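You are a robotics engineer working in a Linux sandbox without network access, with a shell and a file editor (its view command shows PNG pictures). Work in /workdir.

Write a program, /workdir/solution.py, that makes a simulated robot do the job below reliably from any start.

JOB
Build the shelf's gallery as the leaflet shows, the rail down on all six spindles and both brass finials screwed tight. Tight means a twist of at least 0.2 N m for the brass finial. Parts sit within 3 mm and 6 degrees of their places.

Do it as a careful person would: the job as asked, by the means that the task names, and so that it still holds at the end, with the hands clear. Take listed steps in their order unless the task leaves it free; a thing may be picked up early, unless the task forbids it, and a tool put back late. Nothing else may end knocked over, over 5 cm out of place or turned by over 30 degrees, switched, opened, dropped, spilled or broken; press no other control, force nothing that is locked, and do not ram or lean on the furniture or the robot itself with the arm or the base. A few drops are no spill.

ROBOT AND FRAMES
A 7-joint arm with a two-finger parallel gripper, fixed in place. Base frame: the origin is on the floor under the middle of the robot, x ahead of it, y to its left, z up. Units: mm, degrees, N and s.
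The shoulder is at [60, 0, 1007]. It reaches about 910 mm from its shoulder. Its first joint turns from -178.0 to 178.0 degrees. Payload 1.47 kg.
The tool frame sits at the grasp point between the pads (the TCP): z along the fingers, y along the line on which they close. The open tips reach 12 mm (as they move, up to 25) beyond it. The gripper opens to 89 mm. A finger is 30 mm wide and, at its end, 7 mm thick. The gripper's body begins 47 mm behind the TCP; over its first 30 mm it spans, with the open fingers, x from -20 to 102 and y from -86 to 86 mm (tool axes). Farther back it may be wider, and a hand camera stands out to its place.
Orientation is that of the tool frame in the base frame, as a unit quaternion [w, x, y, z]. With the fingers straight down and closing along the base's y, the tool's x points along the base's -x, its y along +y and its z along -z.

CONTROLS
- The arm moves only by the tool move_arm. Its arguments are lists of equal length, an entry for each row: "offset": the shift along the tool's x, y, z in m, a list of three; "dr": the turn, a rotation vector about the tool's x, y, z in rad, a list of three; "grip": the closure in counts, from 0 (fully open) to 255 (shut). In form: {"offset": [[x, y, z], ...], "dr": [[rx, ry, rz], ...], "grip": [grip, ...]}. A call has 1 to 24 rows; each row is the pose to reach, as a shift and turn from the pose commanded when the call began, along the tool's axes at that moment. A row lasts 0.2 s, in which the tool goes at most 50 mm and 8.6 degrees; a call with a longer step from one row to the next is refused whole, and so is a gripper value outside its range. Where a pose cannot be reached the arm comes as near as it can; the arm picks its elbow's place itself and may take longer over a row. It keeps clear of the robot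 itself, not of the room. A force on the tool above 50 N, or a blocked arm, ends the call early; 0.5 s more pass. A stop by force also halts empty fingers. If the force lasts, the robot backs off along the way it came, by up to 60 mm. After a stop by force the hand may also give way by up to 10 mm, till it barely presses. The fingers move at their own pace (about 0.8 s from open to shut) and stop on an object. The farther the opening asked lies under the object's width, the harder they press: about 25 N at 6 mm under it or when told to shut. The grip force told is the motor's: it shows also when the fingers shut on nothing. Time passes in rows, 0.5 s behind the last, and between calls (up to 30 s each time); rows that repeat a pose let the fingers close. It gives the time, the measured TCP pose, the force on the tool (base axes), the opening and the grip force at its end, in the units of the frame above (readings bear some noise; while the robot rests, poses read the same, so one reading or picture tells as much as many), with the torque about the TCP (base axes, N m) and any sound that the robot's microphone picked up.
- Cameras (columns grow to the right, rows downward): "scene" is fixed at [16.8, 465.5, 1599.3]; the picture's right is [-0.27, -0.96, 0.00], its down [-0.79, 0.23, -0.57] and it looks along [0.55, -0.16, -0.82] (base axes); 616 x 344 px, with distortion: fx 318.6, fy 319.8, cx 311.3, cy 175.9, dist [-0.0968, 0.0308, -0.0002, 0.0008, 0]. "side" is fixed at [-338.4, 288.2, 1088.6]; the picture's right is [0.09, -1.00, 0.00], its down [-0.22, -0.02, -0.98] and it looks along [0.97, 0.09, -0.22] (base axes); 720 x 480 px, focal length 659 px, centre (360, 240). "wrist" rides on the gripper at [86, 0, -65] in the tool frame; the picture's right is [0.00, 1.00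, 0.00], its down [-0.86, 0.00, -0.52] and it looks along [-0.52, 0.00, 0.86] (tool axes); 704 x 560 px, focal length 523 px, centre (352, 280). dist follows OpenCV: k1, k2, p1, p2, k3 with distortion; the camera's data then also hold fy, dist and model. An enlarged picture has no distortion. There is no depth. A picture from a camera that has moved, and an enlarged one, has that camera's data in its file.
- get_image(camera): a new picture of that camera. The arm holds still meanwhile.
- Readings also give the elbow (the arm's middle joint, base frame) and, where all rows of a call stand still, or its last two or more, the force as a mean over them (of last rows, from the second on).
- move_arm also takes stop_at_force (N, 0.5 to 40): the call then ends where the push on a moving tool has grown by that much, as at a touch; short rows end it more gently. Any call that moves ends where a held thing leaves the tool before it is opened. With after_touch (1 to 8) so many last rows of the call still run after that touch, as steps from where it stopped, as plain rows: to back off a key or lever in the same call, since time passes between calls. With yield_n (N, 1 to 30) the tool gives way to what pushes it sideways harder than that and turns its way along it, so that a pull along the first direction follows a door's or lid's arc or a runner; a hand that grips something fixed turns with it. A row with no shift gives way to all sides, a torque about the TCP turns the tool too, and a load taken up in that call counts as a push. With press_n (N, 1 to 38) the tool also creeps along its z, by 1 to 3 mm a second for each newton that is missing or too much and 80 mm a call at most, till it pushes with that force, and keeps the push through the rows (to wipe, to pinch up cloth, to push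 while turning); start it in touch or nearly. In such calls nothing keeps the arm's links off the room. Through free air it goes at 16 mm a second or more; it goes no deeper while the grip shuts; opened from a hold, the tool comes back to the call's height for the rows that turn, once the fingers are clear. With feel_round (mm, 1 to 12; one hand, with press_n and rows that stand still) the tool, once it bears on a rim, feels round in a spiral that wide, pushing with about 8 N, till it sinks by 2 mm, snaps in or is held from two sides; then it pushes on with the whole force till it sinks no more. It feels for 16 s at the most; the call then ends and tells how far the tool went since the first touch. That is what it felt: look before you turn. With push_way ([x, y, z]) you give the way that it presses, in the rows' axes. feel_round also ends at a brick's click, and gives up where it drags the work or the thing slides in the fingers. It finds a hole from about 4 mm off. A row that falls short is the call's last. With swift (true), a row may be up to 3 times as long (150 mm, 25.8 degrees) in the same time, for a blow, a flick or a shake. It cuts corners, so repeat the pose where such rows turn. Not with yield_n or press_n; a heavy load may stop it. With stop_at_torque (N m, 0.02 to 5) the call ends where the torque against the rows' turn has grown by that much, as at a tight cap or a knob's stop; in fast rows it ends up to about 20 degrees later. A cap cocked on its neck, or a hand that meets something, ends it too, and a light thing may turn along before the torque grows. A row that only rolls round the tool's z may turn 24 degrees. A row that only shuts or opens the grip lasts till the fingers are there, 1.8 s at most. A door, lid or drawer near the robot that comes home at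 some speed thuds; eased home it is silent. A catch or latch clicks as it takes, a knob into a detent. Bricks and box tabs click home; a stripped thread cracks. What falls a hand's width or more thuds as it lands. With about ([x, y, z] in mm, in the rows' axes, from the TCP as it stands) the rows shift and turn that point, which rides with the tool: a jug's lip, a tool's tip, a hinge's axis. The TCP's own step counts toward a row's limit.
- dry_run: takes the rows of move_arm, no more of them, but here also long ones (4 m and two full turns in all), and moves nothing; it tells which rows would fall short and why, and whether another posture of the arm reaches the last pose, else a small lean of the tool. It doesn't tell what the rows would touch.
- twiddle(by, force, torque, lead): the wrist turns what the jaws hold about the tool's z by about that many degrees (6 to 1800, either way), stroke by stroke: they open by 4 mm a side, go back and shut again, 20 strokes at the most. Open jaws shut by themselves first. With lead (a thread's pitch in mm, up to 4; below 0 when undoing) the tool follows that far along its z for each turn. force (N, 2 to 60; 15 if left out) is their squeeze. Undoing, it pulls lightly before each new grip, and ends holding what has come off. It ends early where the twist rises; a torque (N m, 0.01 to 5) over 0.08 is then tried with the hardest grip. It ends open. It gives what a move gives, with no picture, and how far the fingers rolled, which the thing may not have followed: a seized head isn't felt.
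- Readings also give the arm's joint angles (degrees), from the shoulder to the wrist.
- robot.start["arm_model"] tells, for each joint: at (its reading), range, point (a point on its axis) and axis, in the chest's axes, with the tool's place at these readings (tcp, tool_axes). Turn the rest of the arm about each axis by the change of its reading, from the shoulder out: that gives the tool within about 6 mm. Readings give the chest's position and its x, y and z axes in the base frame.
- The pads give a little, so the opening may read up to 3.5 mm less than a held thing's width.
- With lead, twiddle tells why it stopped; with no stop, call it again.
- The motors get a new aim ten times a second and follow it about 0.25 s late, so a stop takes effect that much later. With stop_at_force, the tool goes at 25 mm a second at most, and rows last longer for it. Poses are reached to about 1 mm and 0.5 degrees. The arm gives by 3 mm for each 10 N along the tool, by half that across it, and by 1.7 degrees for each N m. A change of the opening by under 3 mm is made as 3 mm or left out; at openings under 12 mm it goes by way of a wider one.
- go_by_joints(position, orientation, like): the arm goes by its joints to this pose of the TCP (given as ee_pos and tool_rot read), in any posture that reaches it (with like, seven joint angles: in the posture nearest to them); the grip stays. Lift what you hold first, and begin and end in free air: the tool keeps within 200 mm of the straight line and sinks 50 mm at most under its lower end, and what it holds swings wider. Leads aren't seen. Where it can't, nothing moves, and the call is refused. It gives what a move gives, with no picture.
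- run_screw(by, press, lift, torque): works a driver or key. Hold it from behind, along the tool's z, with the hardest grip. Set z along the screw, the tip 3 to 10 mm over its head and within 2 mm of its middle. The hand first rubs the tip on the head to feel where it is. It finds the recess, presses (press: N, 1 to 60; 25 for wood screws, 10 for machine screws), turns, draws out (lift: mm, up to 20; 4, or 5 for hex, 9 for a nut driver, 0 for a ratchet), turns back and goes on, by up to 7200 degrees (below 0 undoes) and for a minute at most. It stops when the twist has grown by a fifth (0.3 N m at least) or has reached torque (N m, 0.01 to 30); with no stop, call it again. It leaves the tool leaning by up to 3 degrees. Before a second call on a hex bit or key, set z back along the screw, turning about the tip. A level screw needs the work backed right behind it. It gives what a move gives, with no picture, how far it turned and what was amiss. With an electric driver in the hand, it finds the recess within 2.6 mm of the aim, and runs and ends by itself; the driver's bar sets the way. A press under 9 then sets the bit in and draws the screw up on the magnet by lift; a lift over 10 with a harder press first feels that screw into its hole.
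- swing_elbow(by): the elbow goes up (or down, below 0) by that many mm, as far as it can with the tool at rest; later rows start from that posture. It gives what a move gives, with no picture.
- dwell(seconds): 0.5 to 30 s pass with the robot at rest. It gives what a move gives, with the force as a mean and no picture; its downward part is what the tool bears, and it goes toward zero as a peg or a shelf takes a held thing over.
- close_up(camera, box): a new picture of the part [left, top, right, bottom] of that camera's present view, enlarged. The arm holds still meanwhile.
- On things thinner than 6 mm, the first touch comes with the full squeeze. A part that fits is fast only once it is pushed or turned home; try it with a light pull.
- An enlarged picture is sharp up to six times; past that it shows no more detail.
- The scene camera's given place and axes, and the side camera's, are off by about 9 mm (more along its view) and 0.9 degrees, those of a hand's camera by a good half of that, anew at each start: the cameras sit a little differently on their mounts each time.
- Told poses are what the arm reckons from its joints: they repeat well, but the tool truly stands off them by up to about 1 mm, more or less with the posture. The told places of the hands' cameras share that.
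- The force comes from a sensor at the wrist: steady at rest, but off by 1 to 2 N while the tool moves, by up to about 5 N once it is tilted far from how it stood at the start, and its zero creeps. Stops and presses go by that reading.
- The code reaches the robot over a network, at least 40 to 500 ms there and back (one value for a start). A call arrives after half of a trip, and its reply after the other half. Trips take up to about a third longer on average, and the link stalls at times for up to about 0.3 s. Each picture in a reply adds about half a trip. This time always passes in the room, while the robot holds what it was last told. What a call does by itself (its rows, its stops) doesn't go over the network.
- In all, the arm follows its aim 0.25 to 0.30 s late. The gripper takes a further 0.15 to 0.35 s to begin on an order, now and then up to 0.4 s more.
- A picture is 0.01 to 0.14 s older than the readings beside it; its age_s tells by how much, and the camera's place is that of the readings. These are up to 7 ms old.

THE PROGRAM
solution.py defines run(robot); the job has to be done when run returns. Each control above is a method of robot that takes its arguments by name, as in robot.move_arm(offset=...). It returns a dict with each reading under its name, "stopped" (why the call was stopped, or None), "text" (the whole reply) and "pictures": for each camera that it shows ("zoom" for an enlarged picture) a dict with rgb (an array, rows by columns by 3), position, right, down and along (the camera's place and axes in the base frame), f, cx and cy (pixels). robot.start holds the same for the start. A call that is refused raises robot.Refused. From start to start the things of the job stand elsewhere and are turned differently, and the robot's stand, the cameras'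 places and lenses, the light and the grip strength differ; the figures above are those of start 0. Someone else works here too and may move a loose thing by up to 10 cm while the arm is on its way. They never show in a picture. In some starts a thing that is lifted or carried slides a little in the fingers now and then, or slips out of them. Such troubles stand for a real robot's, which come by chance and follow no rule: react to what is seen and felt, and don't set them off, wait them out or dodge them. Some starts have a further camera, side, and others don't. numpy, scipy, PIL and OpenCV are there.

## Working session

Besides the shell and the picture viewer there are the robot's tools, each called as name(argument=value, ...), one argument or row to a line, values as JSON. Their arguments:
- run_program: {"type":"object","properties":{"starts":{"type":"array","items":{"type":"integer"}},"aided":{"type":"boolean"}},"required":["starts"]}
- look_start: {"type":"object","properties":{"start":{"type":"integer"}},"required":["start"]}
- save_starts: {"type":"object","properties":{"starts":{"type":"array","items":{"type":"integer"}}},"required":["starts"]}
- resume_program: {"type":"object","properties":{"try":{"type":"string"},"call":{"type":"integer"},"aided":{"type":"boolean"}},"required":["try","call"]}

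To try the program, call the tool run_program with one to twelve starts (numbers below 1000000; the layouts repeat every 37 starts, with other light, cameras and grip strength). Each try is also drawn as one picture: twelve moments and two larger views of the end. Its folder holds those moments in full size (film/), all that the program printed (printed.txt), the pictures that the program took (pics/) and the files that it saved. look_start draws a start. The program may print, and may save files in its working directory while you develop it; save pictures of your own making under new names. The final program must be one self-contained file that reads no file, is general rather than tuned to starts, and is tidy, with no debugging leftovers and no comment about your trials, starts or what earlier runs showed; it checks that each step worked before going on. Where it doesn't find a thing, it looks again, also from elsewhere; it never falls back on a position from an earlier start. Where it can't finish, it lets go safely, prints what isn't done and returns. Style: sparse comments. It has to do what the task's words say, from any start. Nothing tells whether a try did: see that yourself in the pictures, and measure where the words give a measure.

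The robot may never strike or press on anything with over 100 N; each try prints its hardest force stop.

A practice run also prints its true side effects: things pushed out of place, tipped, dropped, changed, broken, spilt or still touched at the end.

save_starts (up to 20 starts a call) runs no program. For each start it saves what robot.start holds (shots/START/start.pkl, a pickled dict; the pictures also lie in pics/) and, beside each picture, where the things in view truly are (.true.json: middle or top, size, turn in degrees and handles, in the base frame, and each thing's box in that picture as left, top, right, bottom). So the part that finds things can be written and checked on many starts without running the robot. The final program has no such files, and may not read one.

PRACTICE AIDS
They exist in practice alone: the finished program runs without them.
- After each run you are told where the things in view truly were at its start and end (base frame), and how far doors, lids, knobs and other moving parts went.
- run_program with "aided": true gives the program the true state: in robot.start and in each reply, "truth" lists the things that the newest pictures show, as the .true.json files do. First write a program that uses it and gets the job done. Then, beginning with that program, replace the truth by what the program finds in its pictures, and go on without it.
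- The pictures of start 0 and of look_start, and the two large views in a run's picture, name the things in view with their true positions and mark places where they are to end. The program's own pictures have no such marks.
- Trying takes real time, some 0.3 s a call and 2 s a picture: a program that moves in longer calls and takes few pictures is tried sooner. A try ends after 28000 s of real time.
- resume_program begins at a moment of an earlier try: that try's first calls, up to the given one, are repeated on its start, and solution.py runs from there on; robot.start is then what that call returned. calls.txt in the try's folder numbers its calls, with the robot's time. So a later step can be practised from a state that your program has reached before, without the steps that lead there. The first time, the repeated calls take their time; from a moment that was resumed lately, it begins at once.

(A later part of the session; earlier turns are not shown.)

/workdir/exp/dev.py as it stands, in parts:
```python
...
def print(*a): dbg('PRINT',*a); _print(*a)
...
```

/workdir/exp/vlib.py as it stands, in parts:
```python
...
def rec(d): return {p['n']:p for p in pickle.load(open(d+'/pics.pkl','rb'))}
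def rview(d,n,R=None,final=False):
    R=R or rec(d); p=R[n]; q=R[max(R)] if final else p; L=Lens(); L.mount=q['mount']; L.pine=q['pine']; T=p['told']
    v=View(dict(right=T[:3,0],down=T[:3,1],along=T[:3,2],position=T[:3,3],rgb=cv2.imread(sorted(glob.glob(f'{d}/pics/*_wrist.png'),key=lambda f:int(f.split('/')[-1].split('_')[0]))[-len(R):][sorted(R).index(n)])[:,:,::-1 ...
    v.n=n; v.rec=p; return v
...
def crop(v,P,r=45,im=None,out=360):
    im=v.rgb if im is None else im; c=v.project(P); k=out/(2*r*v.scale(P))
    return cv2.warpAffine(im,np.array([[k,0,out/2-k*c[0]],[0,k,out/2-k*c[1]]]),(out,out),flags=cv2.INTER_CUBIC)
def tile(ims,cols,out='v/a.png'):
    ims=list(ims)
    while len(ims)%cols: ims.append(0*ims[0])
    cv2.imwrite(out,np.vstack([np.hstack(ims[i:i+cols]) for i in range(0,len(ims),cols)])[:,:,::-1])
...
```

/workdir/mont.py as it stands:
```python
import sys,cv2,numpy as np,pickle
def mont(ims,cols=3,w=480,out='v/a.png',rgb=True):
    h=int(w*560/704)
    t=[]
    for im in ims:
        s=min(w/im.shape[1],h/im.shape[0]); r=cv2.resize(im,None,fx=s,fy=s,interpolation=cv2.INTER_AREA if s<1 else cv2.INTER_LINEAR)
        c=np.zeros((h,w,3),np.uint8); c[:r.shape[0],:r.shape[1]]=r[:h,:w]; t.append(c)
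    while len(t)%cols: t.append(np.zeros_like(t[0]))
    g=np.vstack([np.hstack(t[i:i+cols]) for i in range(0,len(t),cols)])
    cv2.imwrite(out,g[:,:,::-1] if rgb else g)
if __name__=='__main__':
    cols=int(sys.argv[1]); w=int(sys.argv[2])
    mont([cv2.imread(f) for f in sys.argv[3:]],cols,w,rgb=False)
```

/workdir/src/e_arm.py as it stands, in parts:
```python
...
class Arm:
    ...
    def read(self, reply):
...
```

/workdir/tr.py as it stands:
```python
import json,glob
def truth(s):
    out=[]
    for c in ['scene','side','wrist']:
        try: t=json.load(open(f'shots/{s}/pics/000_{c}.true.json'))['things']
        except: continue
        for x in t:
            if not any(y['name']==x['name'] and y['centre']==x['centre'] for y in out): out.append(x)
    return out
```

```bash
cd /workdir && W=190 ./lg 047_start83 | sed -n '1,75p' | cut -c1-420 | grep -v "^route"; W=190 ./lg 047_start83 | sed -n '172,186p;243,256p;283,292p'; cat src/h_plan.py
```

```text
< calibrate (T[-3.4  3.1  0.3] z[-0.01 -0.    1.  ] T[430.9 216.3 761.3] z[0. 0. 1.] 0.65)  
< fit_rail (T[338.  145.4 762.7] z[-0.01 -0.01  1.  ] 0.99)  20s
< take_stock None table 739.3 rail T[338.  145.4 762.7] z[-0.01 -0.01  1.  ] boards 3 leaflet True parts post@[745.7  70.3 777.1]/1 green spindle@[668.3 -57.7 786.2]/0 green spindle@[195.4 4
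> handle_rail
< fit_rail (T[338.4 145.1 762.9] z[-0. -0. -1.] 0.89)  11s
< inspect_rail None T[338.4 145.1 762.9] z[0. 0. 1.] 35s
< rail_grasp (66.90 G(psi0 lean0 x0 z18 open36.0 w22))  
> seat_next
< inspect white spindle@[612.  -16.5 787.3]/0 share 0.87 d [-0.01  0.    0.  ] r [-0.03  0.03 -0.  ] [43, 45] 15s
< grasp (4.57 G(psi0 lean0 x0 z16 open29.9 w16))  
#46 2  p [630.2  78.3 877.8] F [-0.4 -1.3 -0.5] w 30.4 
hover fit share 0.89 d [ 1.11 -0.06  0.53] r [0.3  0.56 0.  ] [50]
#51 1  p [612.9 -17.  858.8] F [ 0.   0.3 -0.2] w 30.4 
#52 16 {'sf': 4.0} p [613.1 -17.  804.2] F [-0.1  0.1  0. ] w 30.4 
#53 2  p [613.2 -17.  804.2] F [-0.1  0.1 -0.1] w 15.5 
#54 6  p [612.4 -16.8 830. ] F [-0.3  0.2 -0.4] w 15.5 
< measure_hold False share 0.89 d [ 0.12  0.89 -1.48] r 0.1 v58 
< track_shelf True share 0.29 d [ 1.55 -0.39  0.39] r [0.   0.   0.16] [58] 
#59 1  p [528.  129.5 836.7] F [ 0.   0.1 -0.1] w 15.5 
#60 10 {'sf': 3} p [527.6 128.8 811.7] F [ 0.2 -0.5  0.1] w 15.5 
#61 6 {'sf': 5} p [527.8 128.8 807.3] F [ 0.3 -0.1  0.2] w 15.5 stopped in row 6: TOUCH
#62 2  p [527.8 128.8 807.3] F [ 0.1  0.2 -0.3] w 23.1 
#63 5  p [527.1 128.9 882. ] F [-0.4  0.4 -0.1] w 23.1 
standing white spindle 0.66 share 0.89 d [-0.3   0.87  0.66] r [-0.27  0.52  0.  ] [64]
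> seat_next
< inspect white spindle@[648.1  31.5 786.2]/0 share 0.86 d [ 0.    0.01 -0.01] r [ 0.01 -0.03 -0.  ] [66, 68] 11s
< grasp (6.89 G(psi0 lean0 x0 z16 open29.9 w16))  
#69 2  p [649.2  62.2 915.3] F [-0.3  0.2 -0.4] w 30.4 
hover fit share 0.87 d [ 0.75 -0.29  1.36] r [0.29 0.44 0.  ] [72]
#73 1  p [649.3  31.2 858.2] F [-0.2 -0.1 -0.1] w 30.4 
#74 16 {'sf': 4.0} p [649.   30.9 804.3] F [-0.3  0.4 -0.2] w 30.4 
#75 2  p [649.2  30.9 804.7] F [-0.2  0.2 -0.1] w 15.5 
#76 6  p [649.   31.1 830.5] F [-0.3  0.1 -0.3] w 15.5 
< measure_hold False share 0.92 d [-0.26  0.79 -0.81] r 0.0 v79 
< track_shelf True share 1.00 d [5.11 0.38 0.4 ] r [0.   0.   0.01] [79] 
#80 1  p [450.4 199.3 836.3] F [-0.3 -0.1 -0.3] w 15.5 
#81 10 {'sf': 3} p [450.5 198.8 811.1] F [ 0.1 -0.3 -0.2] w 15.5 
#82 6 {'sf': 5} p [450.8 199.1 807.6] F [-0.2 -0.3  0.6] w 15.5 stopped in row 6: TOUCH
#83 2  p [449.9 199.  807.5] F [-0.1  0.   0.2] w 23.1 
#84 5  p [449.9 199.4 882.7] F [-0.4  0.2  0.1] w 23.1 
standing white spindle 0.53 share 0.91 d [-0.51  0.52  0.53] r [-0.24  0.33 -0.  ] [85]
> seat_next
< inspect green spindle@[668.9 -58.2 787.1]/0 share 0.72 d [-0.   -0.01  0.07] r [-0.03 -0.02  0.  ] [87, 90] 12s
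< grasp (3.59 G(psi0 lean0 x0 z16 open29.9 w16))  
#91 2  p [ 614.8 -137.2  875.9] F [-0.3  0.5  1.7] w 30.4 
hover fit share 0.73 d [-0.87 -0.6  -0.99] r [ 0.14 -0.28  0.  ] [95]
#96 1  p [667.7 -58.7 858.5] F [-0.2  0.2  0. ] w 30.4 
#97 17 {'sf': 4.0} p [667.8 -59.1 802.2] F [-0.5 -0.2 -0.3] w 30.4 
#98 2  p [667.8 -59.2 802.3] F [-0.4 -0.2 -0.1] w 15.5 
#99 6  p [667.9 -59.  828.6] F [-0.2  0.  -0.4] w 15.5 
< measure_hold False share 0.88 d [-0.73  0.84  0.42] r 0.1 v103 
< track_shelf True share 0.98 d [ 4.84 -0.18  0.41] r [ 0.    0.   -0.03] [103] 
#104 1  p [487.8 164.2 834.5] F [0.  0.2 0. ] w 15.5 
#105 10 {'sf': 3} p [488.2 163.7 809.4] F [ 0.5 -0.4  0.1] w 15.5 
#106 6 {'sf': 5} p [488.  163.5 805.3] F [ 0.1 -0.5  0.3] w 15.5 stopped in row 6: TOUCH
#107 2  p [488.  163.5 805.2] F [-0.3 -0.2 -0.3] w 23.1 
#108 5  p [487.8 164.2 880.3] F [-0.3 -0.1 -0.5] w 23.1 
standing green spindle -1.74 share 0.71 d [-1.04 -0.49 -1.74] r [ 0.67 -0.12 -0.  ] [109]
> seat_next
< inspect green spindle@[196.  455.1 786.9]/0 share 0.81 d [-0.   -0.    0.03] r [ 0.01 -0.    0.  ] [111, 113] 7s
< grasp (6.73 G(psi0 lean0 x0 z16 open29.9 w16))  
#114 2  p [196.6 486.5 917. ] F [-0.3 -0.2 -0.2] w 30.4 
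hover fit share 0.85 d [ 0.48 -0.14 -0.14] r [0.01 0.45 0.  ] [116]
#117 1  p [196.5 455.4 858.8] F [-0.2  0.   0. ] w 30.4 
#118 17 {'sf': 4.0} p [196.6 455.5 803. ] F [ 0.  -0.1  0.1] w 30.4 
#119 2  p [196.6 455.6 803.4] F [ 0.1 -0.1  0.2] w 15.5 
#120 6  p [196.4 455.3 829.9] F [-0.3  0.2 -0.2] w 15.5 
< measure_hold False share 0.90 d [ 0.45  0.43 -0.35] r 0.1 v123 
< track_shelf True share 0.88 d [4.95 0.42 0.21] r [0.   0.   0.04] [123] 
#124 1  p [374.4 269.3 834.3] F [ 0.   0.  -0.1] w 15.5 
#125 10 {'sf': 3} p [374.4 269.1 809.5] F [-0.3 -0.1 -0.4] w 15.5 
< take_stock None table 739.3 rail T[337.8 145.3 762. ] z[ 0.    0.01 -1.  ] boards 3 leaflet True parts white spindle@[105.3 741.5 789.1]/5 finial@[111.5 492.6 753.4]/77 green spindle@[
> seat_next
< inspect white spindle@[570.4 124.1 769.5]/90 share 0.89 d [-0.01  0.   -0.02] r [-0.02  0.03 -0.  ] [252, 254] 15s
< grasp (inf None)  13s
> restage white spindle@[570.4 124.1 769.5]/90 0
< grasp (85.67 G(psi-76 lean14 x0 z16 open88.0 w74))  22s
#255 2  p [584.8 151.  897.3] F [-0.4 -0.4 -0.3] w 88.4 
hover fit share 0.91 d [-0.26  0.64 -0.25] r [0.1  0.81 0.  ] [258]
#259 1  p [568.5 126.  840.1] F [-1.  -0.2 -0.3] w 88.4 
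#260 16 {'sf': 4.0} p [567.9 126.  785.7] F [-1.   0.1 -0.3] w 88.4 
#261 2  p [569.8 128.2 790. ] F [-0.8  1.   5.1] w 22.4 
#262 6  p [568.  126.  811.9] F [-0.8 -0.2 -0.1] w 15.5 
! restage it slipped out of the fingers
! seat_next it slipped out of the fingers
PRINT looking again: it slipped out of the fingers
#338 1 {'sf': 5} p [498.5 183.4 793.5] F [ 2.7 -5.6  8. ] w 15.5 
#339 2  p [498.5 183.5 793.5] F [-0.2 -1.5 -0.6] w 22.4 
#340 5  p [495.6 185.9 864.4] F [ 0.3 -1.3 -0.8] w 22.4 
standing green spindle None share 0.92 d [-1.93 -4.85  0.13] r [ 0.13  0.47 -0.  ] [341]
standing green spindle None share 0.79 d [-1.99 -4.97 -0.15] r [ 0.05  0.08 -0.  ] [343, 345]
! seat_next the green spindle does not stand in its place
PRINT looking again: the green spindle does not stand in its place
> put_away
> survey
< track_shelf True share 0.82 d [ 2.14 -3.83  0.23] r [ 0.    0.   -0.44] [347, 349, 351] 
< audit None seated [0, 2, 3, 5, 7] railed False capped set() 
< fit_rail (T[339.6 141.4 760.3] z[-0.01 -0.    1.  ] 0.95)  
< take_stock None table 739.3 rail T[339.6 141.4 760.3] z[-0.01 -0.    1.  ] boards 3 leaflet True parts white spindle@[105.3 741.5 789.1]/5 finial@[110.5 492.5 753.9]/75 finial@[538.4 -38
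> seat_next
#398 2  p [337.7 356.7 790. ] F [ 1.9 -1.8  9.7] w 17.2 
#399 2  p [338.7 355.7 790.1] F [ 0.3 -0.3 -0.2] w 88.1 
! restage the fingers did not close on it
! seat_next the fingers did not close on it
PRINT looking again: the fingers did not close on it
> put_away
#400 11 {'sf': 8} p [334.2 355.1 839.7] F [ 0.6 -0.3 -0.6] w 88.1 
> survey
< track_shelf True share 0.82 d [ 0.74 -0.06  0.48] r [ 0.   0.  -0.4] [403, 405, 407] 
< audit None seated [0, 2, 3, 4, 5, 7] railed False capped set() 


HOVER = 55
# Where a part's middle lies on the pads (across them, and back from the tips), and the cost of that.
PADS = [(0, 9, 0), (0, 6, 8), (6, 7, 6), (-6, 7, 6), (9, 5, 16), (-9, 5, 16), (11, 3.5, 30), (-11, 3.5, 30)]
PITCHES = [0] + [sign * deg for deg in (12, 22, 30, 36, 42, 48, 54, 60, 66, 76, 90, 105, 120, 143, 165) for sign in (1, -1)]
SLIGHT_PITCHES = [deg for deg in PITCHES if abs(deg) < 70]
HEADINGS = [turn(UP, deg) for deg in range(0, 360, 15)]


def cheapest(options, rest, slack=8):
    """The best of (cost, option) pairs, where rest(option) gives the rest of the cost and a result."""
    best, least = None, math.inf
    for cost, option in sorted(options, key=lambda o: o[0]):
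        if cost + slack >= least:
            break
        more, result = rest(option)
        if cost + more < least:
            best, least = result, cost + more
    return least, best


def way_up(tool):
    """The steepest direction in the plane of the pads."""
    return unit(UP - (UP @ tool[:3, 1]) * tool[:3, 1])


def holding(kind, pitch, x=0, depth=9):
    """The pose in the tool of a turned part whose head leans toward the camera by pitch."""
    axis = turn([0, 1, 0], -pitch) @ -UP
    return pose(frame(axis, np.array([0.0, 1, 0])), [x, 0, tip_reach(2 * kind.radius) - depth])


def openings(width):
    return [min(width + spare, Arm.FULL) for spare in (14, 9, 6)]


def resting(kind, tilt, spot):
    return pose(turn([0, 1, 0], tilt), spot + kind.resting_height(abs(tilt)) * UP)


class Grasp:
    """The tool's pose on a thing, the opening to come with, the thing's pose in the tool and its width there."""

    def __init__(self, tool, opening, hold, width):
        self.tool, self.opening, self.hold, self.width = tool, opening, hold, width


class Planner:
    """Chooses how to take things and set them down so that the hand stays clear and within reach."""

    def __init__(self, scene):
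        self.scene, self.arm, self.space = scene, scene.arm, scene.space
        self.failed = []

    def mistrust(self, tool):
        """The cost of poses like those that have failed."""
        return sum(35 * (norm(flat(T[:3, 3] - tool[:3, 3])) < 35 and abs(T[:3, 1] @ tool[:3, 1]) > 0.9) for T in self.failed)

    def passage(self, tool, openings, skip=(), rise=HOVER):
        """The cost of coming down to a pose, and the best of the openings for it."""
        poses = [shifted(tool, d * way_up(tool)) for d in np.linspace(0, rise, int(rise / 14) + 1)]
        clear, best = 0.8, None
        for opening in openings:
            least = math.inf
            for T in poses:
                least = min(least, self.space.hand_clearance(T, opening, skip))
                if least < clear:
                    break
            else:
                clear, best = least + 0.3, opening
            if least < -6 or clear > 4:
                break
        q = best and self.arm.posture(tool)[0]
        if q is None or self.space.arm_clearance(self.arm.model.frames(q)[0]) < 0:
            return math.inf, None
        return 10 * max(0, 3 - clear) + max(0, 7 - clear) + self.arm.reachable([poses[-1], tool]), best

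    def lean_cost(self, tool):
        """A first guess at how awkward a pose is; endless if it is plainly impossible."""
        lean = angle(tool[:3, 2], -UP)
        wrist = norm(apply(tool, [0, 0, -247]) - self.arm.model.shoulder)
        if lean > 80 or wrist > 700:
            return math.inf
        swing = angle(flat(tool[:3, 0]), flat(tool[:3, 3] - self.arm.model.shoulder))
        return 0.3 * lean + 0.05 * swing + 0.3 * max(0, wrist - 630) + 0.6 * abs(90 - angle(tool[:3, 1], UP))

    def setting(self, hold, targets, width, skip=(), rise=HOVER, free=True):
        """The cost and the best pose for a held thing; targets are (cost, pose), and may be free to turn about the vertical."""
        options = []
        for cost, target in targets:
            if self.arm.lowest(target @ inv(hold), width + 7) > self.space.table:
                outward = unit(flat(target[:3, 3] - self.arm.model.shoulder))
                for R in HEADINGS if free else HEADINGS[:1]:
                    T = turned(target, R, target[:3, 3])
                    # A lying part is easiest to stand up with its head toward the robot.
                    awry = 30 * free * (T[:3, 2] @ outward + norm(T[:2, 2]))
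                    tool = T @ inv(hold)
                    options.append((cost + awry + self.lean_cost(tool) + self.mistrust(tool), T))
        return cheapest([o for o in options if o[0] < math.inf],
                        lambda T: (self.passage(T @ inv(hold), [width + 7], skip, rise)[0], T))

    def grasp(self, part, targets, pitches, rise=HOVER, skews=(0,), pads=PADS):
        """The cost and the best grasp of a turned part for bringing it to one of the targets."""
        kind, standing = part.kind, abs(part.axis[2]) > 0.94
        # With its head toward the camera, a part's lean in the fingers is hard to measure.
        holds = [(cost + 0.35 * min(abs(pitch), 66) + 10 * (30 < pitch < 66), holding(kind, pitch, x, depth))
                 for pitch in pitches for x, depth, cost in pads]
        leans = range(0, 180, 15) if standing else (0, 8, -8, 16, -16, 24, -24)
        options = []
        for axis in [part.axis] if standing or not kind.reversible else [part.axis, -part.axis]:
            level = frame(axis, across(axis) if standing else np.cross(UP, axis))
            for roll, skew in [(deg + half, skew) for skew in skews for deg in ((0,) if skew else leans) for half in (0, 180)]:
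                T = pose(level @ turn(UP, roll), part.centre)
                askew = turned(T, turn(UP, skew), part.centre)
                for i, (cost, hold) in enumerate(holds):
                    tool = askew @ inv(hold)
                    if tool[2, 2] < -0.3:
                        options.append((cost + 40 * bool(skew) + self.lean_cost(tool) + self.mistrust(tool), (tool, T, (i, skew))))
        settings = {}

        def rest(option):
            tool, T, key = option
            width = np.ptp(kind.whole[0]) + 1 if key[1] else 2 * kind.radius
            if settings.get(key) == math.inf or self.arm.lowest(tool, 2 * kind.radius) < self.space.table + 0.8:
                return math.inf, None
            cost, opening = self.passage(tool, openings(width))
            if cost < math.inf and key not in settings:
                settings[key] = self.setting(inv(tool) @ T, targets, width, [part], rise)[0]
            return cost + settings.get(key, 0), Grasp(tool, opening, inv(tool) @ T, width)

        return cheapest([o for o in options if o[0] < math.inf], rest, 20)

    def rail_grasp(self, targets, rough=False):
        """The cost and the best grasp of the rail for bringing it to one of the targets; a rough one may be far out, shallow or askew."""
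        options = []
        offsets = (0, 25, -25, 55, -55) + (95, -95, 135, -135, 175, -175) * rough
        grips = np.vstack([box((0, 90, 180, 270), [0], (0, 180)), box((0, 180), (12, -12, 17, -17, 23, -23, 30, -30), (0, 180))])
        for roll, skew, half in grips[rough | (grips[:, 1] == 0)]:
            R = turn([1, 0, 0], roll + skew)
            _, y, z = (RAIL @ R.T).T
            width, top = np.ptp(y), z[np.abs(y) > y.max() - 0.1].max()
            for x, depth, _ in box(offsets, (14, 11, 8) + (6, 4.5, 3.5) * rough, [0]):
                hold = pose(turn([0, 1, 0], 180) @ turn(UP, half) @ R, [x, 0, tip_reach(width) - depth + top])
                tool = self.scene.rail @ inv(hold)
                if tool[2, 2] < -0.55:
                    cost = (300 + 7 * abs(x)) / depth + 200 * (abs(x) > 55) + 40 * bool(skew)
                    options.append((cost + self.lean_cost(tool) + self.mistrust(tool), (tool, hold, width)))

        def rest(option):
            tool, hold, width = option
            cost, opening = self.passage(tool, openings(width))
            if cost < math.inf:
                cost += self.setting(hold, targets, width, ['rail'], free=False)[0]
            return cost, Grasp(tool, opening, hold, width)

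        return cheapest([o for o in options if o[0] < math.inf], rest)

    def either_end(self, targets, rail):
        """The rail's targets both ways round, with the cost of turning it that far."""
        return [(cost + 0.6 * angle(T[:3, 0], rail[:3, 0]), T) for cost, target in targets for T in (target, slid(target, [0, 0, 0, 180]))]

    def beds(self, rail):
        """Where to set down a rail that lies badly: best so far over that it falls a quarter turn toward right side up."""
        scene = self.scene
        bars = [(abs(x) / 2, slid(T, [x, 0, BARS[0][:, 2].max(), 0])) for corners, T in scene.boards if corners is RAIL_BOARD for x in (0, 60, -60)]
        options, as_it_lies = [], 400 if rail[2, 3] < self.space.table + 20 else 900
        for sign in (1, -1):
            for cost, T in bars + [(25, slid(scene.shelf, [0, 55, 0, 0]))]:
                options += [(cost + more, T, sign * roll) for more, roll in ((0, 0), (60, 42), (90, 50), (as_it_lies, 90), (as_it_lies, 180))]
            # From upside down, the lower finger needs room: between the bars, or beyond the shelf's edge.
            options += [(cost + 10 * (roll - 100), slid(T, [0, -8 * sign, 0, 0]), sign * roll) for cost, T in bars for roll in (110, 114, 117)]
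            for x, y, deg in box((0, 80, -80), (SHELF[:, 1].min() + 22, SHELF[:, 1].max() - 22), (90, 70, 110, 50, 130)):
                options += [(15 * (roll - 100), slid(scene.shelf, [x, y, 0, deg]), sign * roll) for roll in (120, 123)]
        targets = []
        for cost, level, roll in options:
            if abs(roll) <= 90 * math.ceil((angle(rail[:3, 2], UP) - 20) / 90):
                R = turn([1, 0, 0], roll)
                T = pose(R, -(RAIL @ R.T)[:, 2].min() * UP)
                room = apply(T, box_edges(RAIL, 8)) * [1.02, 2.2, 1] + 3 * UP
                if self.space.load_clearance(apply(level, room), ['rail']) > 2:
                    targets.append((cost, level @ T))
        return self.either_end(targets, rail)

    def spots(self, near, skip=(), on_shelf=True, count=5):
        """Free places to set down a small part, each with a cost; the best lie well away from the table's edge."""
        scene, shoulder = self.scene, flat(self.arm.model.shoulder)
        middle = bearing(scene.shelf[:3, 3] - shoulder)
        places = [shoulder + r * heading(middle + d) + self.space.table * UP for r in range(420, 691, 30) for d in range(-54, 55, 3)]
        places = [P for P in places if within(scene.top, P) > 50]
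        if on_shelf:
            places += list(apply(scene.shelf, box(range(-160, 161, 40), [60], [0])))
        rated = []
        for P in places:
            solids = self.space.near(P, 130, skip)
            low = min([s.distance(P[None] + 5 * UP)[0] for s in solids if s.points[:, 2].max() > P[2] + 2], default=130)
            high = min([s.distance(P[None] + 40 * UP)[0] for s in solids if s.points[:, 2].max() > P[2] + 30], default=130)
            if low > 28:
                reach = 0.1 * abs(norm(flat(P) - shoulder) - 520) + 0.08 * norm(P - near) + 0.5 * (P[2] - self.space.table)
                brink = 0.5 * max(0, 180 - within(scene.top, P))
                rated.append((0.3 * max(0, 110 - high) + 0.4 * max(0, 55 - low) + reach + brink, P))
        chosen = []
        for cost, P in sorted(rated, key=lambda r: r[0]):
            if len(chosen) < count and all(norm(P - Q) > 70 for _, Q in chosen):
                chosen.append((cost, P))
        return [(cost - chosen[0][0], P) for cost, P in chosen]


class RodSearch:
    """How likely it is that the rail fits the rods at each shift and turn from where the pictures put it."""
    CATCH = 1.4

    def __init__(self):
        spans = np.arange(-7, 7.1, 0.5), np.arange(-5, 5.1, 0.5), [0], np.arange(-1, 1.01, 0.1)
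        self.moves = np.stack(np.meshgrid(*spans, indexing='ij'), -1).reshape(len(spans[0]), len(spans[1]), -1, 4)
        self.ends = self.moves[..., None, :2] + np.radians(self.moves[..., None, 3:]) * SLOTS[::7, 1::-1]
        self.odds = (1 + np.sum((self.moves / [3, 3, 1, 0.5]) ** 2, -1)) ** -3

    def guess(self):
        return self.moves.reshape(-1, 4)[np.argmax(gaussian_filter(self.odds, 1.4, mode='constant'))]

    def learn(self, rail, missed):
        """Takes in a pose in which the rail did not go down, and which of its ends were felt to miss."""
        off = np.linalg.norm(self.ends - (apply(rail, SLOTS[::7]) - SLOTS[::7])[:, :2], axis=-1)
        passing = 0.05 + 0.9 * ramp(-off, -self.CATCH - 0.5, -self.CATCH + 0.5)
        self.odds = self.odds * (np.where(missed, 1 - passing, passing).prod(-1) if any(missed) else 1 - passing.prod(-1))
```

```bash
cd /workdir && W=190 ./lg 047_start83 | sed -n '78,173p' | grep -v "^#\|^route\|^< track\|^< line_up"; W=190 ./lg 047_start83 | sed -n '222,243p'; cat > /tmp/a.py <<'E'
exec(open('exp/vlib.py').read())
d='runs/047_start83'; R=rec(d); ims=[]
print(sorted(R))
for n,P in ((252,(570,124,769)),(254,(570,124,769)),(258,(570,124,769)),(390,(331,352,769)),(395,(331,352,769)),(318,(498,183,800)),(329,(498,183,800)),(449,(562,110,769))):
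    v=rview(d,n,R); ims.append(crop(v,np.array(P,float),80,out=300))
tile(ims,4)
E
python3 /tmp/a.py
```

```text
standing green spindle -0.17 share 0.73 d [-0.28  0.28 -0.17] r [-0.03  0.33  0.  ] [129]
> seat_next
< inspect white spindle@[224.8 542.5 786.8]/0 share 0.88 d [ 0.   -0.   -0.03] r [ 0.01  0.01 -0.  ] [131, 133] 15s
< grasp (5.54 G(psi0 lean0 x0 z16 open29.9 w16))  
hover fit share 0.96 d [ 0.65 -0.06  0.4 ] r [-0.13  0.38  0.  ] [136]
< measure_hold False share 0.86 d [ 0.33  0.56 -0.48] r -0.0 v142 
standing white spindle 1.39 share 0.97 d [ 0.32 -0.09  1.39] r [-0.13  0.58 -0.  ] [149]
> seat_next
< inspect white spindle@[169.6 520.1 787.5]/0 share 0.91 d [0.01 0.   0.01] r [-0.02  0.    0.  ] [151, 153] 6s
< grasp (7.54 G(psi0 lean0 x0 z16 open29.9 w16))  
hover fit share 0.98 d [ 0.39 -0.05 -0.36] r [-0.14  0.35  0.  ] [156]
< measure_hold False share 0.87 d [ 0.7   0.91 -0.36] r -0.1 v164 
standing white spindle 1.04 share 0.90 d [-0.74  0.78  1.04] r [-0.29  0.4  -0.  ] [170]
> seat_next
< inspect post@[172.8 341.4 768.4]/0 share 0.88 d [0.01 0.   0.02] r [-0.    0.02  0.  ] [172, 174] 10s
< grasp (14.12 G(psi0 lean0 x0 z16 open38 w24))  
hover fit share 0.81 d [ 0.13 -0.32 -0.63] r [0.18 0.36 0.  ] [178]
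< measure_hold True share 0.65 d [ -4.5    0.11 -17.71] r -6.0 v185 
< measure_hold True share 0.79 d [ 4.56  0.28 -8.97] r 2.4 v187 
< measure_hold False share 0.76 d [-0.16 -0.01  0.29] r -0.1 v189 
< measure_hold False share 0.80 d [ 0.23  0.21 -0.26] r 0.2 v195 
standing post 0.85 share 0.84 d [-0.56  1.9   0.85] r [-0.38  0.08  0.  ] [202]
> seat_next
< inspect post@[746.4  69.6 777. ]/0 share 0.73 d [ 0.04 -0.02  0.01] r [-0.07 -0.06 -0.  ] [204, 207] 8s
< grasp (17.75 G(psi12 lean12 x-0 z16 open38 w24))  
hover fit share 0.89 d [-0.11 -0.41 -0.47] r [ 0.34 -0.07  0.  ] [212]
< measure_hold False share 0.85 d [-0.39 -0.03  0.08] r -0.0 v218 4s
standing post 0.33 share 0.78 d [0.11 0.88 0.33] r [-0.02  0.37  0.  ] [224]
> handle_rail
< audit None seated [0, 2, 3, 7] railed False capped set() 
> survey
< audit None seated [0, 2, 3, 7] railed False capped set() 
< fit_rail (T[337.8 145.3 762. ] z[ 0.    0.01 -1.  ] 0.97)  
< take_stock None table 739.3 rail T[337.8 145.3 762. ] z[ 0.    0.01 -1.  ] boards 3 leaflet True parts white spindle@[105.3 741.5 789.1]/5 finial@[111.5 492.6 753.4]/77 green spindle@[
> seat_next
#314 6  p [519.  327.6 797. ] F [-1.6  0.6  0.7] w 15.5 
route [25, 119, 119, 38] turn 119
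< measure_hold False share 0.90 d [ 0.79  0.39 -0.87] r -0.6 v318 
< track_shelf False share 0.00 d [0. 0. 0.] r [0. 0. 0.] [318] 
route [38, 38, 162, 162] turn 32
route [162, 162, 162, 162] turn 68
< track_shelf True share 0.79 d [5.28 0.31 0.45] r [ 0.    0.   -0.14] [320, 322] 
route [161, 161, 38, 38] turn 49
#324 1  p [502.5 185.1 825.4] F [ 0.  -1.4 -0.6] w 15.5 
#325 10 {'sf': 3} p [503.  185.3 805.4] F [ 0.  -1.5 -0.2] w 15.5 stopped in row 9: TOUCH
#326 10 {'press_n': 6, 'push_way': [0.7348258392240716, -0.0018612140290573374, 0.6782532874088965], 'yield_n': 1} p [503.5 185.7 805.1] F [-0.4 -0.1  5.5] w 15.5 
#327 7 {'sf': 15} p [502.4 185.1 826.2] F [ 0.  -1.4 -0.8] w 15.5 
< measure_hold False share 0.90 d [ 0.03 -0.    0.11] r 0.0 v329 
< track_shelf False share 0.00 d [0. 0. 0.] r [0. 0. 0.] [329] 
route [40, 40, 162, 162] turn 31
route [161, 161, 162, 162] turn 68
< track_shelf True share 0.80 d [ 4.93 -0.29  0.32] r [0.   0.   0.06] [331, 333] 
route [161, 161, 41, 41] turn 50
#335 1  p [502.9 185.2 824.8] F [-0.1 -1.5 -0.4] w 15.5 
#336 10 {'sf': 3} p [503.1 184.1 803.6] F [ 0.3 -1.3 -0.5] w 15.5 stopped in row 10: TOUCH
#337 10 {'press_n': 6, 'push_way': [0.7352655710312823, -0.00767496984363431, 0.6777356674101918], 'feel_round': 4} p [498.5 183.1 793.5] F [ 3.1 -5.9  6. ] w 15.5  mean force: [0
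#338 1 {'sf': 5} p [498.5 183.4 793.5] F [ 2.7 -5.6  8. ] w 15.5 
[3, 5, 7, 9, 11, 13, 15, 17, 19, 21, 23, 25, 27, 29, 31, 33, 35, 37, 39, 41, 43, 45, 50, 58, 64, 66, 68, 72, 79, 85, 87, 90, 95, 103, 109, 111, 113, 116, 123, 129, 131, 133, 136, 142, 149, 151, 153, 156, 164, 170, 172, 174, 178, 185, 187, 189, 195, 202, 204, 207, 212, 218, 224, 226, 228, 230, 232, 234, 236, 238, 240, 242, 244, 246, 248, 250, 252, 254, 258, 266, 268, 270, 272, 274, 276, 278, 280, 282, 284, 286, 289, 302, 305, 310, 318, 320, 322, 329, 331, 333, 341, 343, 345, 347, 349, 351, 353, 355, 357, 359, 361, 363, 365, 367, 371, 380, 386, 390, 392, 395, 403, 405, 407, 409, 411, 413, 415, 417, 419, 422, 424, 426, 428, 430, 432, 434, 436, 438, 440, 442, 444, 446, 449, 458, 460, 462, 464, 466, 468, 470, 472, 474, 476, 478, 481, 489, 491, 493, 495, 497, 499, 501, 503, 505, 507, 509, 513, 520, 526, 529, 531]
```

View /workdir/v/a.png

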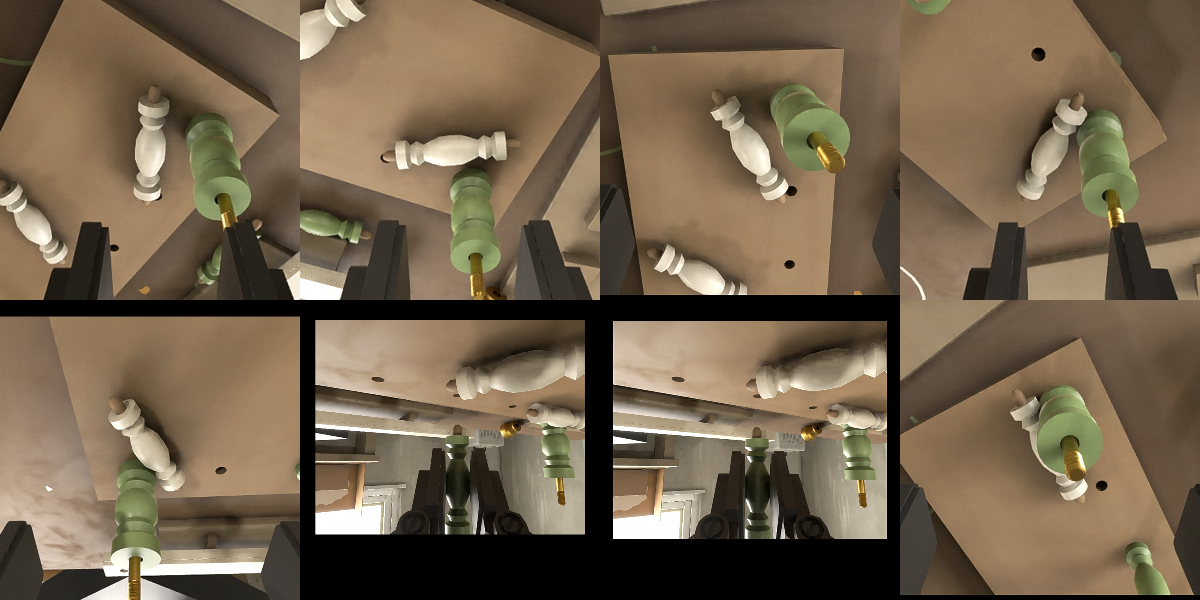

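```bash
cd /workdir && W=190 ./lg 047_start83 | sed -n '118,166p' | grep -v "^< track\|^< line_up" | cut -c1-150; cat > /tmp/a.py <<'E'
exec(open('exp/vlib.py').read())
d='runs/047_start83'; R=rec(d); ims=[]
for n in (164,170,172,178,185,187,189,195,202,212,218,224):
    v=rview(d,n,R); im=cv2.resize(v.rgb,(352,280)); cv2.putText(im,str(n),(5,20),0,0.7,(255,0,0),2); ims.append(im)
tile(ims,4)
E
python3 /tmp/a.py
```

```text
< inspect post@[172.8 341.4 768.4]/0 share 0.88 d [0.01 0.   0.02] r [-0.    0.02  0.  ] [172, 174] 10s
< grasp (14.12 G(psi0 lean0 x0 z16 open38 w24))  
#175 2  p [188.2 316.  896.7] F [-0.2 -0.1 -0.1] w 38.3 
hover fit share 0.81 d [ 0.13 -0.32 -0.63] r [0.18 0.36 0.  ] [178]
#179 1  p [172.7 341.5 840.1] F [-0.6 -0.1  0. ] w 38.3 
#180 17 {'sf': 4.0} p [173.2 341.2 783.7] F [-0.7 -0.1 -0.3] w 38.3 
#181 2  p [173.2 341.3 783.9] F [-0.4 -0.1 -0.1] w 21.1 
#182 6  p [173.3 340.6 810. ] F [-0.3 -0.2 -0.5] w 21.1 
route [25, 55, 124, 124] turn 19
< measure_hold True share 0.65 d [ -4.5    0.11 -17.71] r -6.0 v185 
< measure_hold True share 0.79 d [ 4.56  0.28 -8.97] r 2.4 v187 
route [114, 114, 123, 123] turn 53
< measure_hold False share 0.76 d [-0.16 -0.01  0.29] r -0.1 v189 
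#190 1  p [305.4 340.5 931.7] F [-0.4 -0.1 -0.2] w 21.1 
#191 10 {'sf': 3} p [305.6 340.6 906.9] F [-0.5  0.2 -0.4] w 21.1 
#192 21 {'sf': 5} p [305.6 340.6 845.1] F [-0.7 -0.1 -0.2] w 21.1 stopped in row 15: TOUCH
#193 20 {'sf': 15} p [305.1 340.2 933.8] F [-0.3 -0.1 -0.5] w 21.1 
< measure_hold False share 0.80 d [ 0.23  0.21 -0.26] r 0.2 v195 
#196 1  p [305.7 339.6 932. ] F [-0.5 -0.1 -0.3] w 21.1 
#197 10 {'sf': 3} p [305.5 340.  910.1] F [-0.5 -0.3 -0.3] w 21.1 stopped in row 10: TOUCH
#198 10 {'press_n': 6, 'push_way': [-0.06380326449635408, -0.011309408264261718, 0.997898412015112], 'feel_round': 4} p [307.6 340.2 831.5] F [-0.7 -0
#199 4 {'sf': 5} p [307.6 340.3 831.5] F [-0.6 -0.6  0.3] w 21.1 stopped in row 3: TOUCH
#200 2  p [307.6 340.3 831.5] F [-0.5 -0.4 -0.3] w 30.4 
#201 5  p [307.1 340.5 906.3] F [-0.7 -0.7 -0.7] w 30.4 
standing post 0.85 share 0.84 d [-0.56  1.9   0.85] r [-0.38  0.08  0.  ] [202]
> seat_next
< inspect post@[746.4  69.6 777. ]/0 share 0.73 d [ 0.04 -0.02  0.01] r [-0.07 -0.06 -0.  ] [204, 207] 8s
< grasp (17.75 G(psi12 lean12 x-0 z16 open38 w24))  
#208 2  p [727.5 -22.4 867.8] F [0.5 0.1 1.2] w 37.6 
hover fit share 0.89 d [-0.11 -0.41 -0.47] r [ 0.34 -0.07  0.  ] [212]
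#213 1  p [742.8  69.9 847.9] F [-1.1 -0.1 -0.2] w 37.6 
#214 17 {'sf': 4.0} p [743.   69.7 791.9] F [-1.   0.   0.1] w 37.6 
#215 2  p [742.9  69.7 792.1] F [-1.   0.   0.2] w 21.1 
#216 6  p [742.7  69.5 817.8] F [-1.1  0.  -0.3] w 21.1 
route [35, 35, 123, 123] turn 42
< measure_hold False share 0.85 d [-0.39 -0.03  0.08] r -0.0 v218 4s
#219 1  p [567.   91.9 905.9] F [-1.1 -0.1 -0.5] w 21.1 
#220 10 {'sf': 3} p [567.5  91.7 881.2] F [-1.2  0.   0. ] w 21.1 
#221 21 {'sf': 5} p [567.5  91.5 805.1] F [-1.3  0.   0.8] w 21.1 stopped in row 21: TOUCH
#222 2  p [567.6  91.5 805.1] F [-1.   0.   0.2] w 31.7 
#223 5  p [567.5  91.7 879.5] F [-0.9 -0.1 -0.3] w 31.7 
standing post 0.33 share 0.78 d [0.11 0.88 0.33] r [-0.02  0.37  0.  ] [224]
> handle_rail
```

View /workdir/v/a.png

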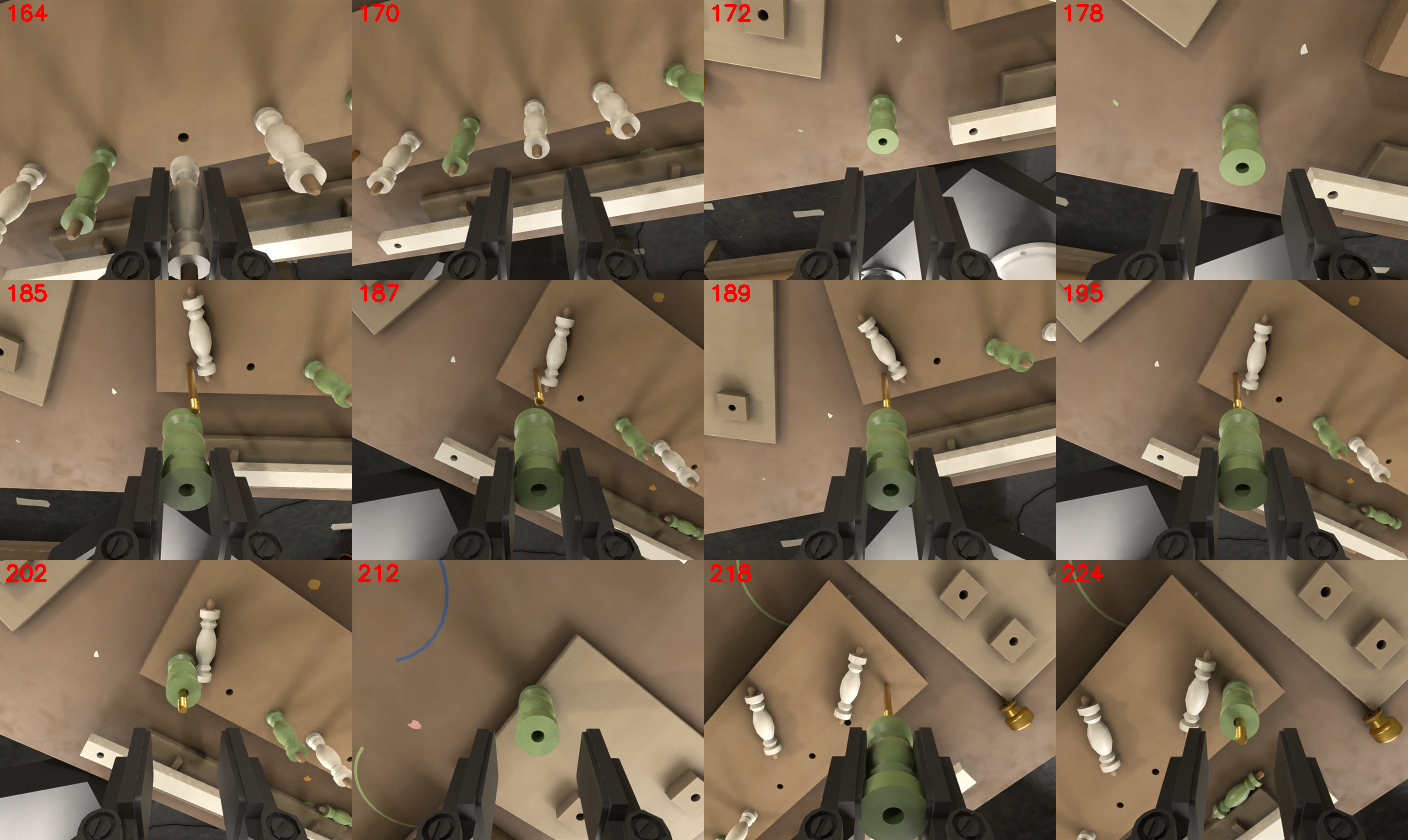

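```bash
cd /workdir && W=190 ./lg 047_start83 | sed -n '110,146p' | grep "track\|standing\|measure" | cut -c1-150; sed -n '168,200p' runs/047_start83/calls.txt | cut -c1-260; cat > /tmp/a.py <<'E'
exec(open('exp/vlib.py').read())
d='runs/047_start83'; R=rec(d)
for n in (164,170,172,174,178,185,187,189,195):
    t=R[n]['truth']
    print(n,R[n]['q'].round(0),[(x['name'][:14],np.round(x['centre'],1).tolist()) for x in t if 'spindle' in x['name'] and 'board' not in x['name'] or 'pine' in x['name'] or 'post' in x['name']])
E
python3 /tmp/a.py
```

```text
< track_shelf True share 0.60 d [ 1.38 -0.33  0.14] r [0.   0.   0.13] [164] 
standing white spindle 1.04 share 0.90 d [-0.74  0.78  1.04] r [-0.29  0.4  -0.  ] [170]
< measure_hold True share 0.65 d [ -4.5    0.11 -17.71] r -6.0 v185 
< track_shelf True share 0.02 d [-1.56  1.51 -0.02] r [ 0.    0.   -0.23] [185] 
< measure_hold True share 0.79 d [ 4.56  0.28 -8.97] r 2.4 v187 
< track_shelf True share 0.51 d [ 3.23  3.18 -0.09] r [ 0.    0.   -1.36] [187] 
< measure_hold False share 0.76 d [-0.16 -0.01  0.29] r -0.1 v189 
< track_shelf True share 0.34 d [ 1.49  0.28 -0.01] r [0.   0.   0.12] [189] 
< measure_hold False share 0.80 d [ 0.23  0.21 -0.26] r 0.2 v195 
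< track_shelf True share 0.59 d [ 4.14 -0.55 -0.02] r [ 0.    0.   -0.09] [195] 
standing post 0.85 share 0.84 d [-0.56  1.9   0.85] r [-0.38  0.08  0.  ] [202]
168 365.3 s move_arm
169 367.3 s move_arm
170 367.7 s get_image
171 370.0 s go_by_joints
172 370.4 s get_image
173 373.4 s go_by_joints
174 373.8 s get_image
175 377.6 s move_arm
176 380.7 s go_by_joints
177 382.0 s go_by_joints
178 382.4 s get_image
179 383.8 s move_arm
180 388.3 s move_arm
181 390.3 s move_arm
182 392.4 s move_arm
183 393.9 s go_by_joints
184 395.5 s go_by_joints
185 395.9 s get_image
186 398.8 s go_by_joints
187 399.3 s get_image
188 402.6 s go_by_joints
189 403.1 s get_image
190 405.4 s move_arm
191 408.3 s move_arm
192 412.3 s move_arm
193 417.3 s move_arm
194 419.5 s go_by_joints
195 419.9 s get_image
196 422.3 s move_arm
197 425.3 s move_arm
198 436.5 s move_arm
199 438.0 s move_arm
200 439.8 s move_arm
164 [ 38.   3.  -4. 137.   0.  40.   1.] [('pine shelf boa', [456.0, 241.0, 791.0]), ('white gallery ', [412.0, 233.0, 820.0]), ('green gallery ', [375.0, 269.0, 790.0]), ('white gallery ', [336.0, 303.0, 790.0]), ('gallery post', [174.0, 341.0, 768.0]), ('white gallery ', [528.0, 128.0, 790.0]), ('green gallery ', [489.0, 163.0, 790.0]), ('white gallery ', [451.0, 198.0, 790.0]), ('gallery post', [747.0, 68.0, 777.0])]
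170 [ 37.  -2.  -3. 135.  -1.  48.   2.] [('pine shelf boa', [456.0, 241.0, 791.0]), ('white gallery ', [413.0, 233.0, 790.0]), ('green gallery ', [375.0, 269.0, 790.0]), ('white gallery ', [336.0, 303.0, 790.0]), ('gallery post', [174.0, 341.0, 768.0]), ('white gallery ', [528.0, 128.0, 790.0]), ('green gallery ', [489.0, 163.0, 790.0]), ('white gallery ', [451.0, 198.0, 790.0]), ('gallery post', [747.0, 68.0, 777.0])]
172 [ 60.  -9.   7. 138.   4.  55.  32.] [('pine shelf boa', [456.0, 241.0, 791.0]), ('white gallery ', [413.0, 233.0, 790.0]), ('green gallery ', [375.0, 269.0, 790.0]), ('white gallery ', [336.0, 303.0, 790.0]), ('gallery post', [174.0, 341.0, 768.0]), ('white gallery ', [528.0, 128.0, 790.0]), ('green gallery ', [489.0, 163.0, 790.0]), ('white gallery ', [451.0, 198.0, 790.0]), ('gallery post', [747.0, 68.0, 777.0])]
174 [ 63. -21.   3. 151.   7.  49. 108.] [('pine shelf boa', [456.0, 241.0, 791.0]), ('white gallery ', [413.0, 233.0, 790.0]), ('green gallery ', [375.0, 269.0, 790.0]), ('white gallery ', [336.0, 303.0, 790.0]), ('gallery post', [174.0, 341.0, 768.0]), ('white gallery ', [528.0, 128.0, 790.0]), ('green gallery ', [489.0, 163.0, 790.0]), ('white gallery ', [451.0, 198.0, 790.0]), ('gallery post', [747.0, 68.0, 777.0])]
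178 [ 72.  -8.  -0. 150.  -0.  39.  12.] [('pine shelf boa', [456.0, 241.0, 791.0]), ('white gallery ', [413.0, 233.0, 790.0]), ('green gallery ', [375.0, 269.0, 790.0]), ('white gallery ', [336.0, 303.0, 790.0]), ('gallery post', [174.0, 341.0, 768.0]), ('white gallery ', [528.0, 128.0, 790.0]), ('green gallery ', [489.0, 163.0, 790.0]), ('white gallery ', [451.0, 198.0, 790.0]), ('gallery post', [747.0, 68.0, 777.0])]
185 [ 52.  -6.   2. 134.   1.  52.   6.] [('pine shelf boa', [464.0, 240.0, 791.0]), ('white gallery ', [421.0, 233.0, 790.0]), ('green gallery ', [384.0, 269.0, 790.0]), ('white gallery ', [327.0, 355.0, 770.0]), ('gallery post', [296.0, 337.0, 867.0]), ('white gallery ', [572.0, 121.0, 770.0]), ('green gallery ', [465.0, 91.0, 748.0]), ('white gallery ', [534.0, 200.0, 770.0]), ('gallery post', [747.0, 68.0, 777.0])]
187 [ 54. -13.  -1. 140.   2.  48. -27.] [('pine shelf boa', [465.0, 240.0, 791.0]), ('white gallery ', [421.0, 233.0, 790.0]), ('green gallery ', [384.0, 269.0, 790.0]), ('white gallery ', [330.0, 354.0, 770.0]), ('gallery post', [302.0, 330.0, 884.0]), ('white gallery ', [573.0, 122.0, 770.0]), ('green gallery ', [462.0, 88.0, 748.0]), ('white gallery ', [534.0, 202.0, 770.0]), ('gallery post', [747.0, 68.0, 777.0])]
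189 [ 54.  -9.   2. 134.  -3.  53.  26.] [('pine shelf boa', [465.0, 240.0, 791.0]), ('white gallery ', [421.0, 233.0, 790.0]), ('green gallery ', [384.0, 269.0, 790.0]), ('white gallery ', [330.0, 354.0, 770.0]), ('gallery post', [307.0, 342.0, 893.0]), ('white gallery ', [573.0, 122.0, 770.0]), ('green gallery ', [462.0, 88.0, 748.0]), ('white gallery ', [534.0, 202.0, 770.0]), ('gallery post', [747.0, 68.0, 777.0])]
195 [ 55. -10.  -1. 135.   0.  52. -23.] [('pine shelf boa', [464.0, 240.0, 791.0]), ('white gallery ', [421.0, 233.0, 790.0]), ('green gallery ', [383.0, 269.0, 790.0]), ('white gallery ', [331.0, 354.0, 770.0]), ('gallery post', [307.0, 341.0, 893.0]), ('white gallery ', [572.0, 122.0, 770.0]), ('green gallery ', [462.0, 88.0, 748.0]), ('white gallery ', [533.0, 202.0, 770.0]), ('gallery post', [747.0, 68.0, 777.0])]
```

```bash
cd /workdir && grep -H "measure_hold True share" runs/0[34]*/log.txt | sed 's/runs.//; s/.log.txt: *< measure_hold True share//' | cut -c1-70 | paste - - | column -t -s$'\t' | head -40; grep -c "it slipped" runs/04[4-7]*/log.txt | grep -v ":0" | tr '\n' ' '
```

```text
runs/046_start29/log.txt:2 runs/046_start62/log.txt:2 runs/047_start73/log.txt:2 runs/047_start82/log.txt:3 runs/047_start83/log.txt:6 bash: column: command not found
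```

```bash
cd /workdir && grep -H "measure_hold True share" runs/0[34]*/log.txt | sed 's/runs.//; s/.log.txt: *< measure_hold True share//; s/  */ /g' | cut -c1-70 | paste - - - | head -40; ls -d runs/0[34]* | wc -l
```

```text
034_start50 0.90 d [-0.01 -0.52 -5.11] r 0.3 v191 	041_start55 0.66 d [-8.02 0.06 -4.19] r -2.6 v301 	045_start60 0.79 d [4.44 0.2 0.54] r -1.6 v429 
045_start63 0.78 d [-4.77 -0.02 0.8 ] r -0.2 v391 	045_start64 0.84 d [ 1.05 0.07 -0.85] r -7.4 v334 	045_start69 0.82 d [-8.39 0.26 -0.05] r 0.2 v154 
045_start69 0.80 d [-1.26 -0.69 -3.89] r -0.1 v293 	046_start59 0.88 d [-4.85 -0.33 0.42] r 0.5 v122 	046_start62 0.84 d [ 4.01 -0. -1.74] r 1.8 v453 
046_start79 0.81 d [ 4.57 -0.3 -3.52] r -0.9 v360 	047_start70 0.83 d [-1.03 1.14 -2.34] r -7.0 v361 	047_start70 0.83 d [0.05 0.44 0.5 ] r 6.0 v602 
047_start73 0.91 d [-7.33 -0.62 -1.13] r -0.0 v326 	047_start76 0.68 d [-0.58 -0.57 0.15] r 23.8 v357 	047_start81 0.74 d [-8.49 -0.54 -5.2 ] r -1.3 v446 
047_start83 0.65 d [ -4.5 0.11 -17.71] r -6.0 v185 	047_start83 0.79 d [ 4.56 0.28 -8.97] r 2.4 v187 	047_start85 0.69 d [-1.28 -0.38 -1.24] r 9.9 v339 
91
```

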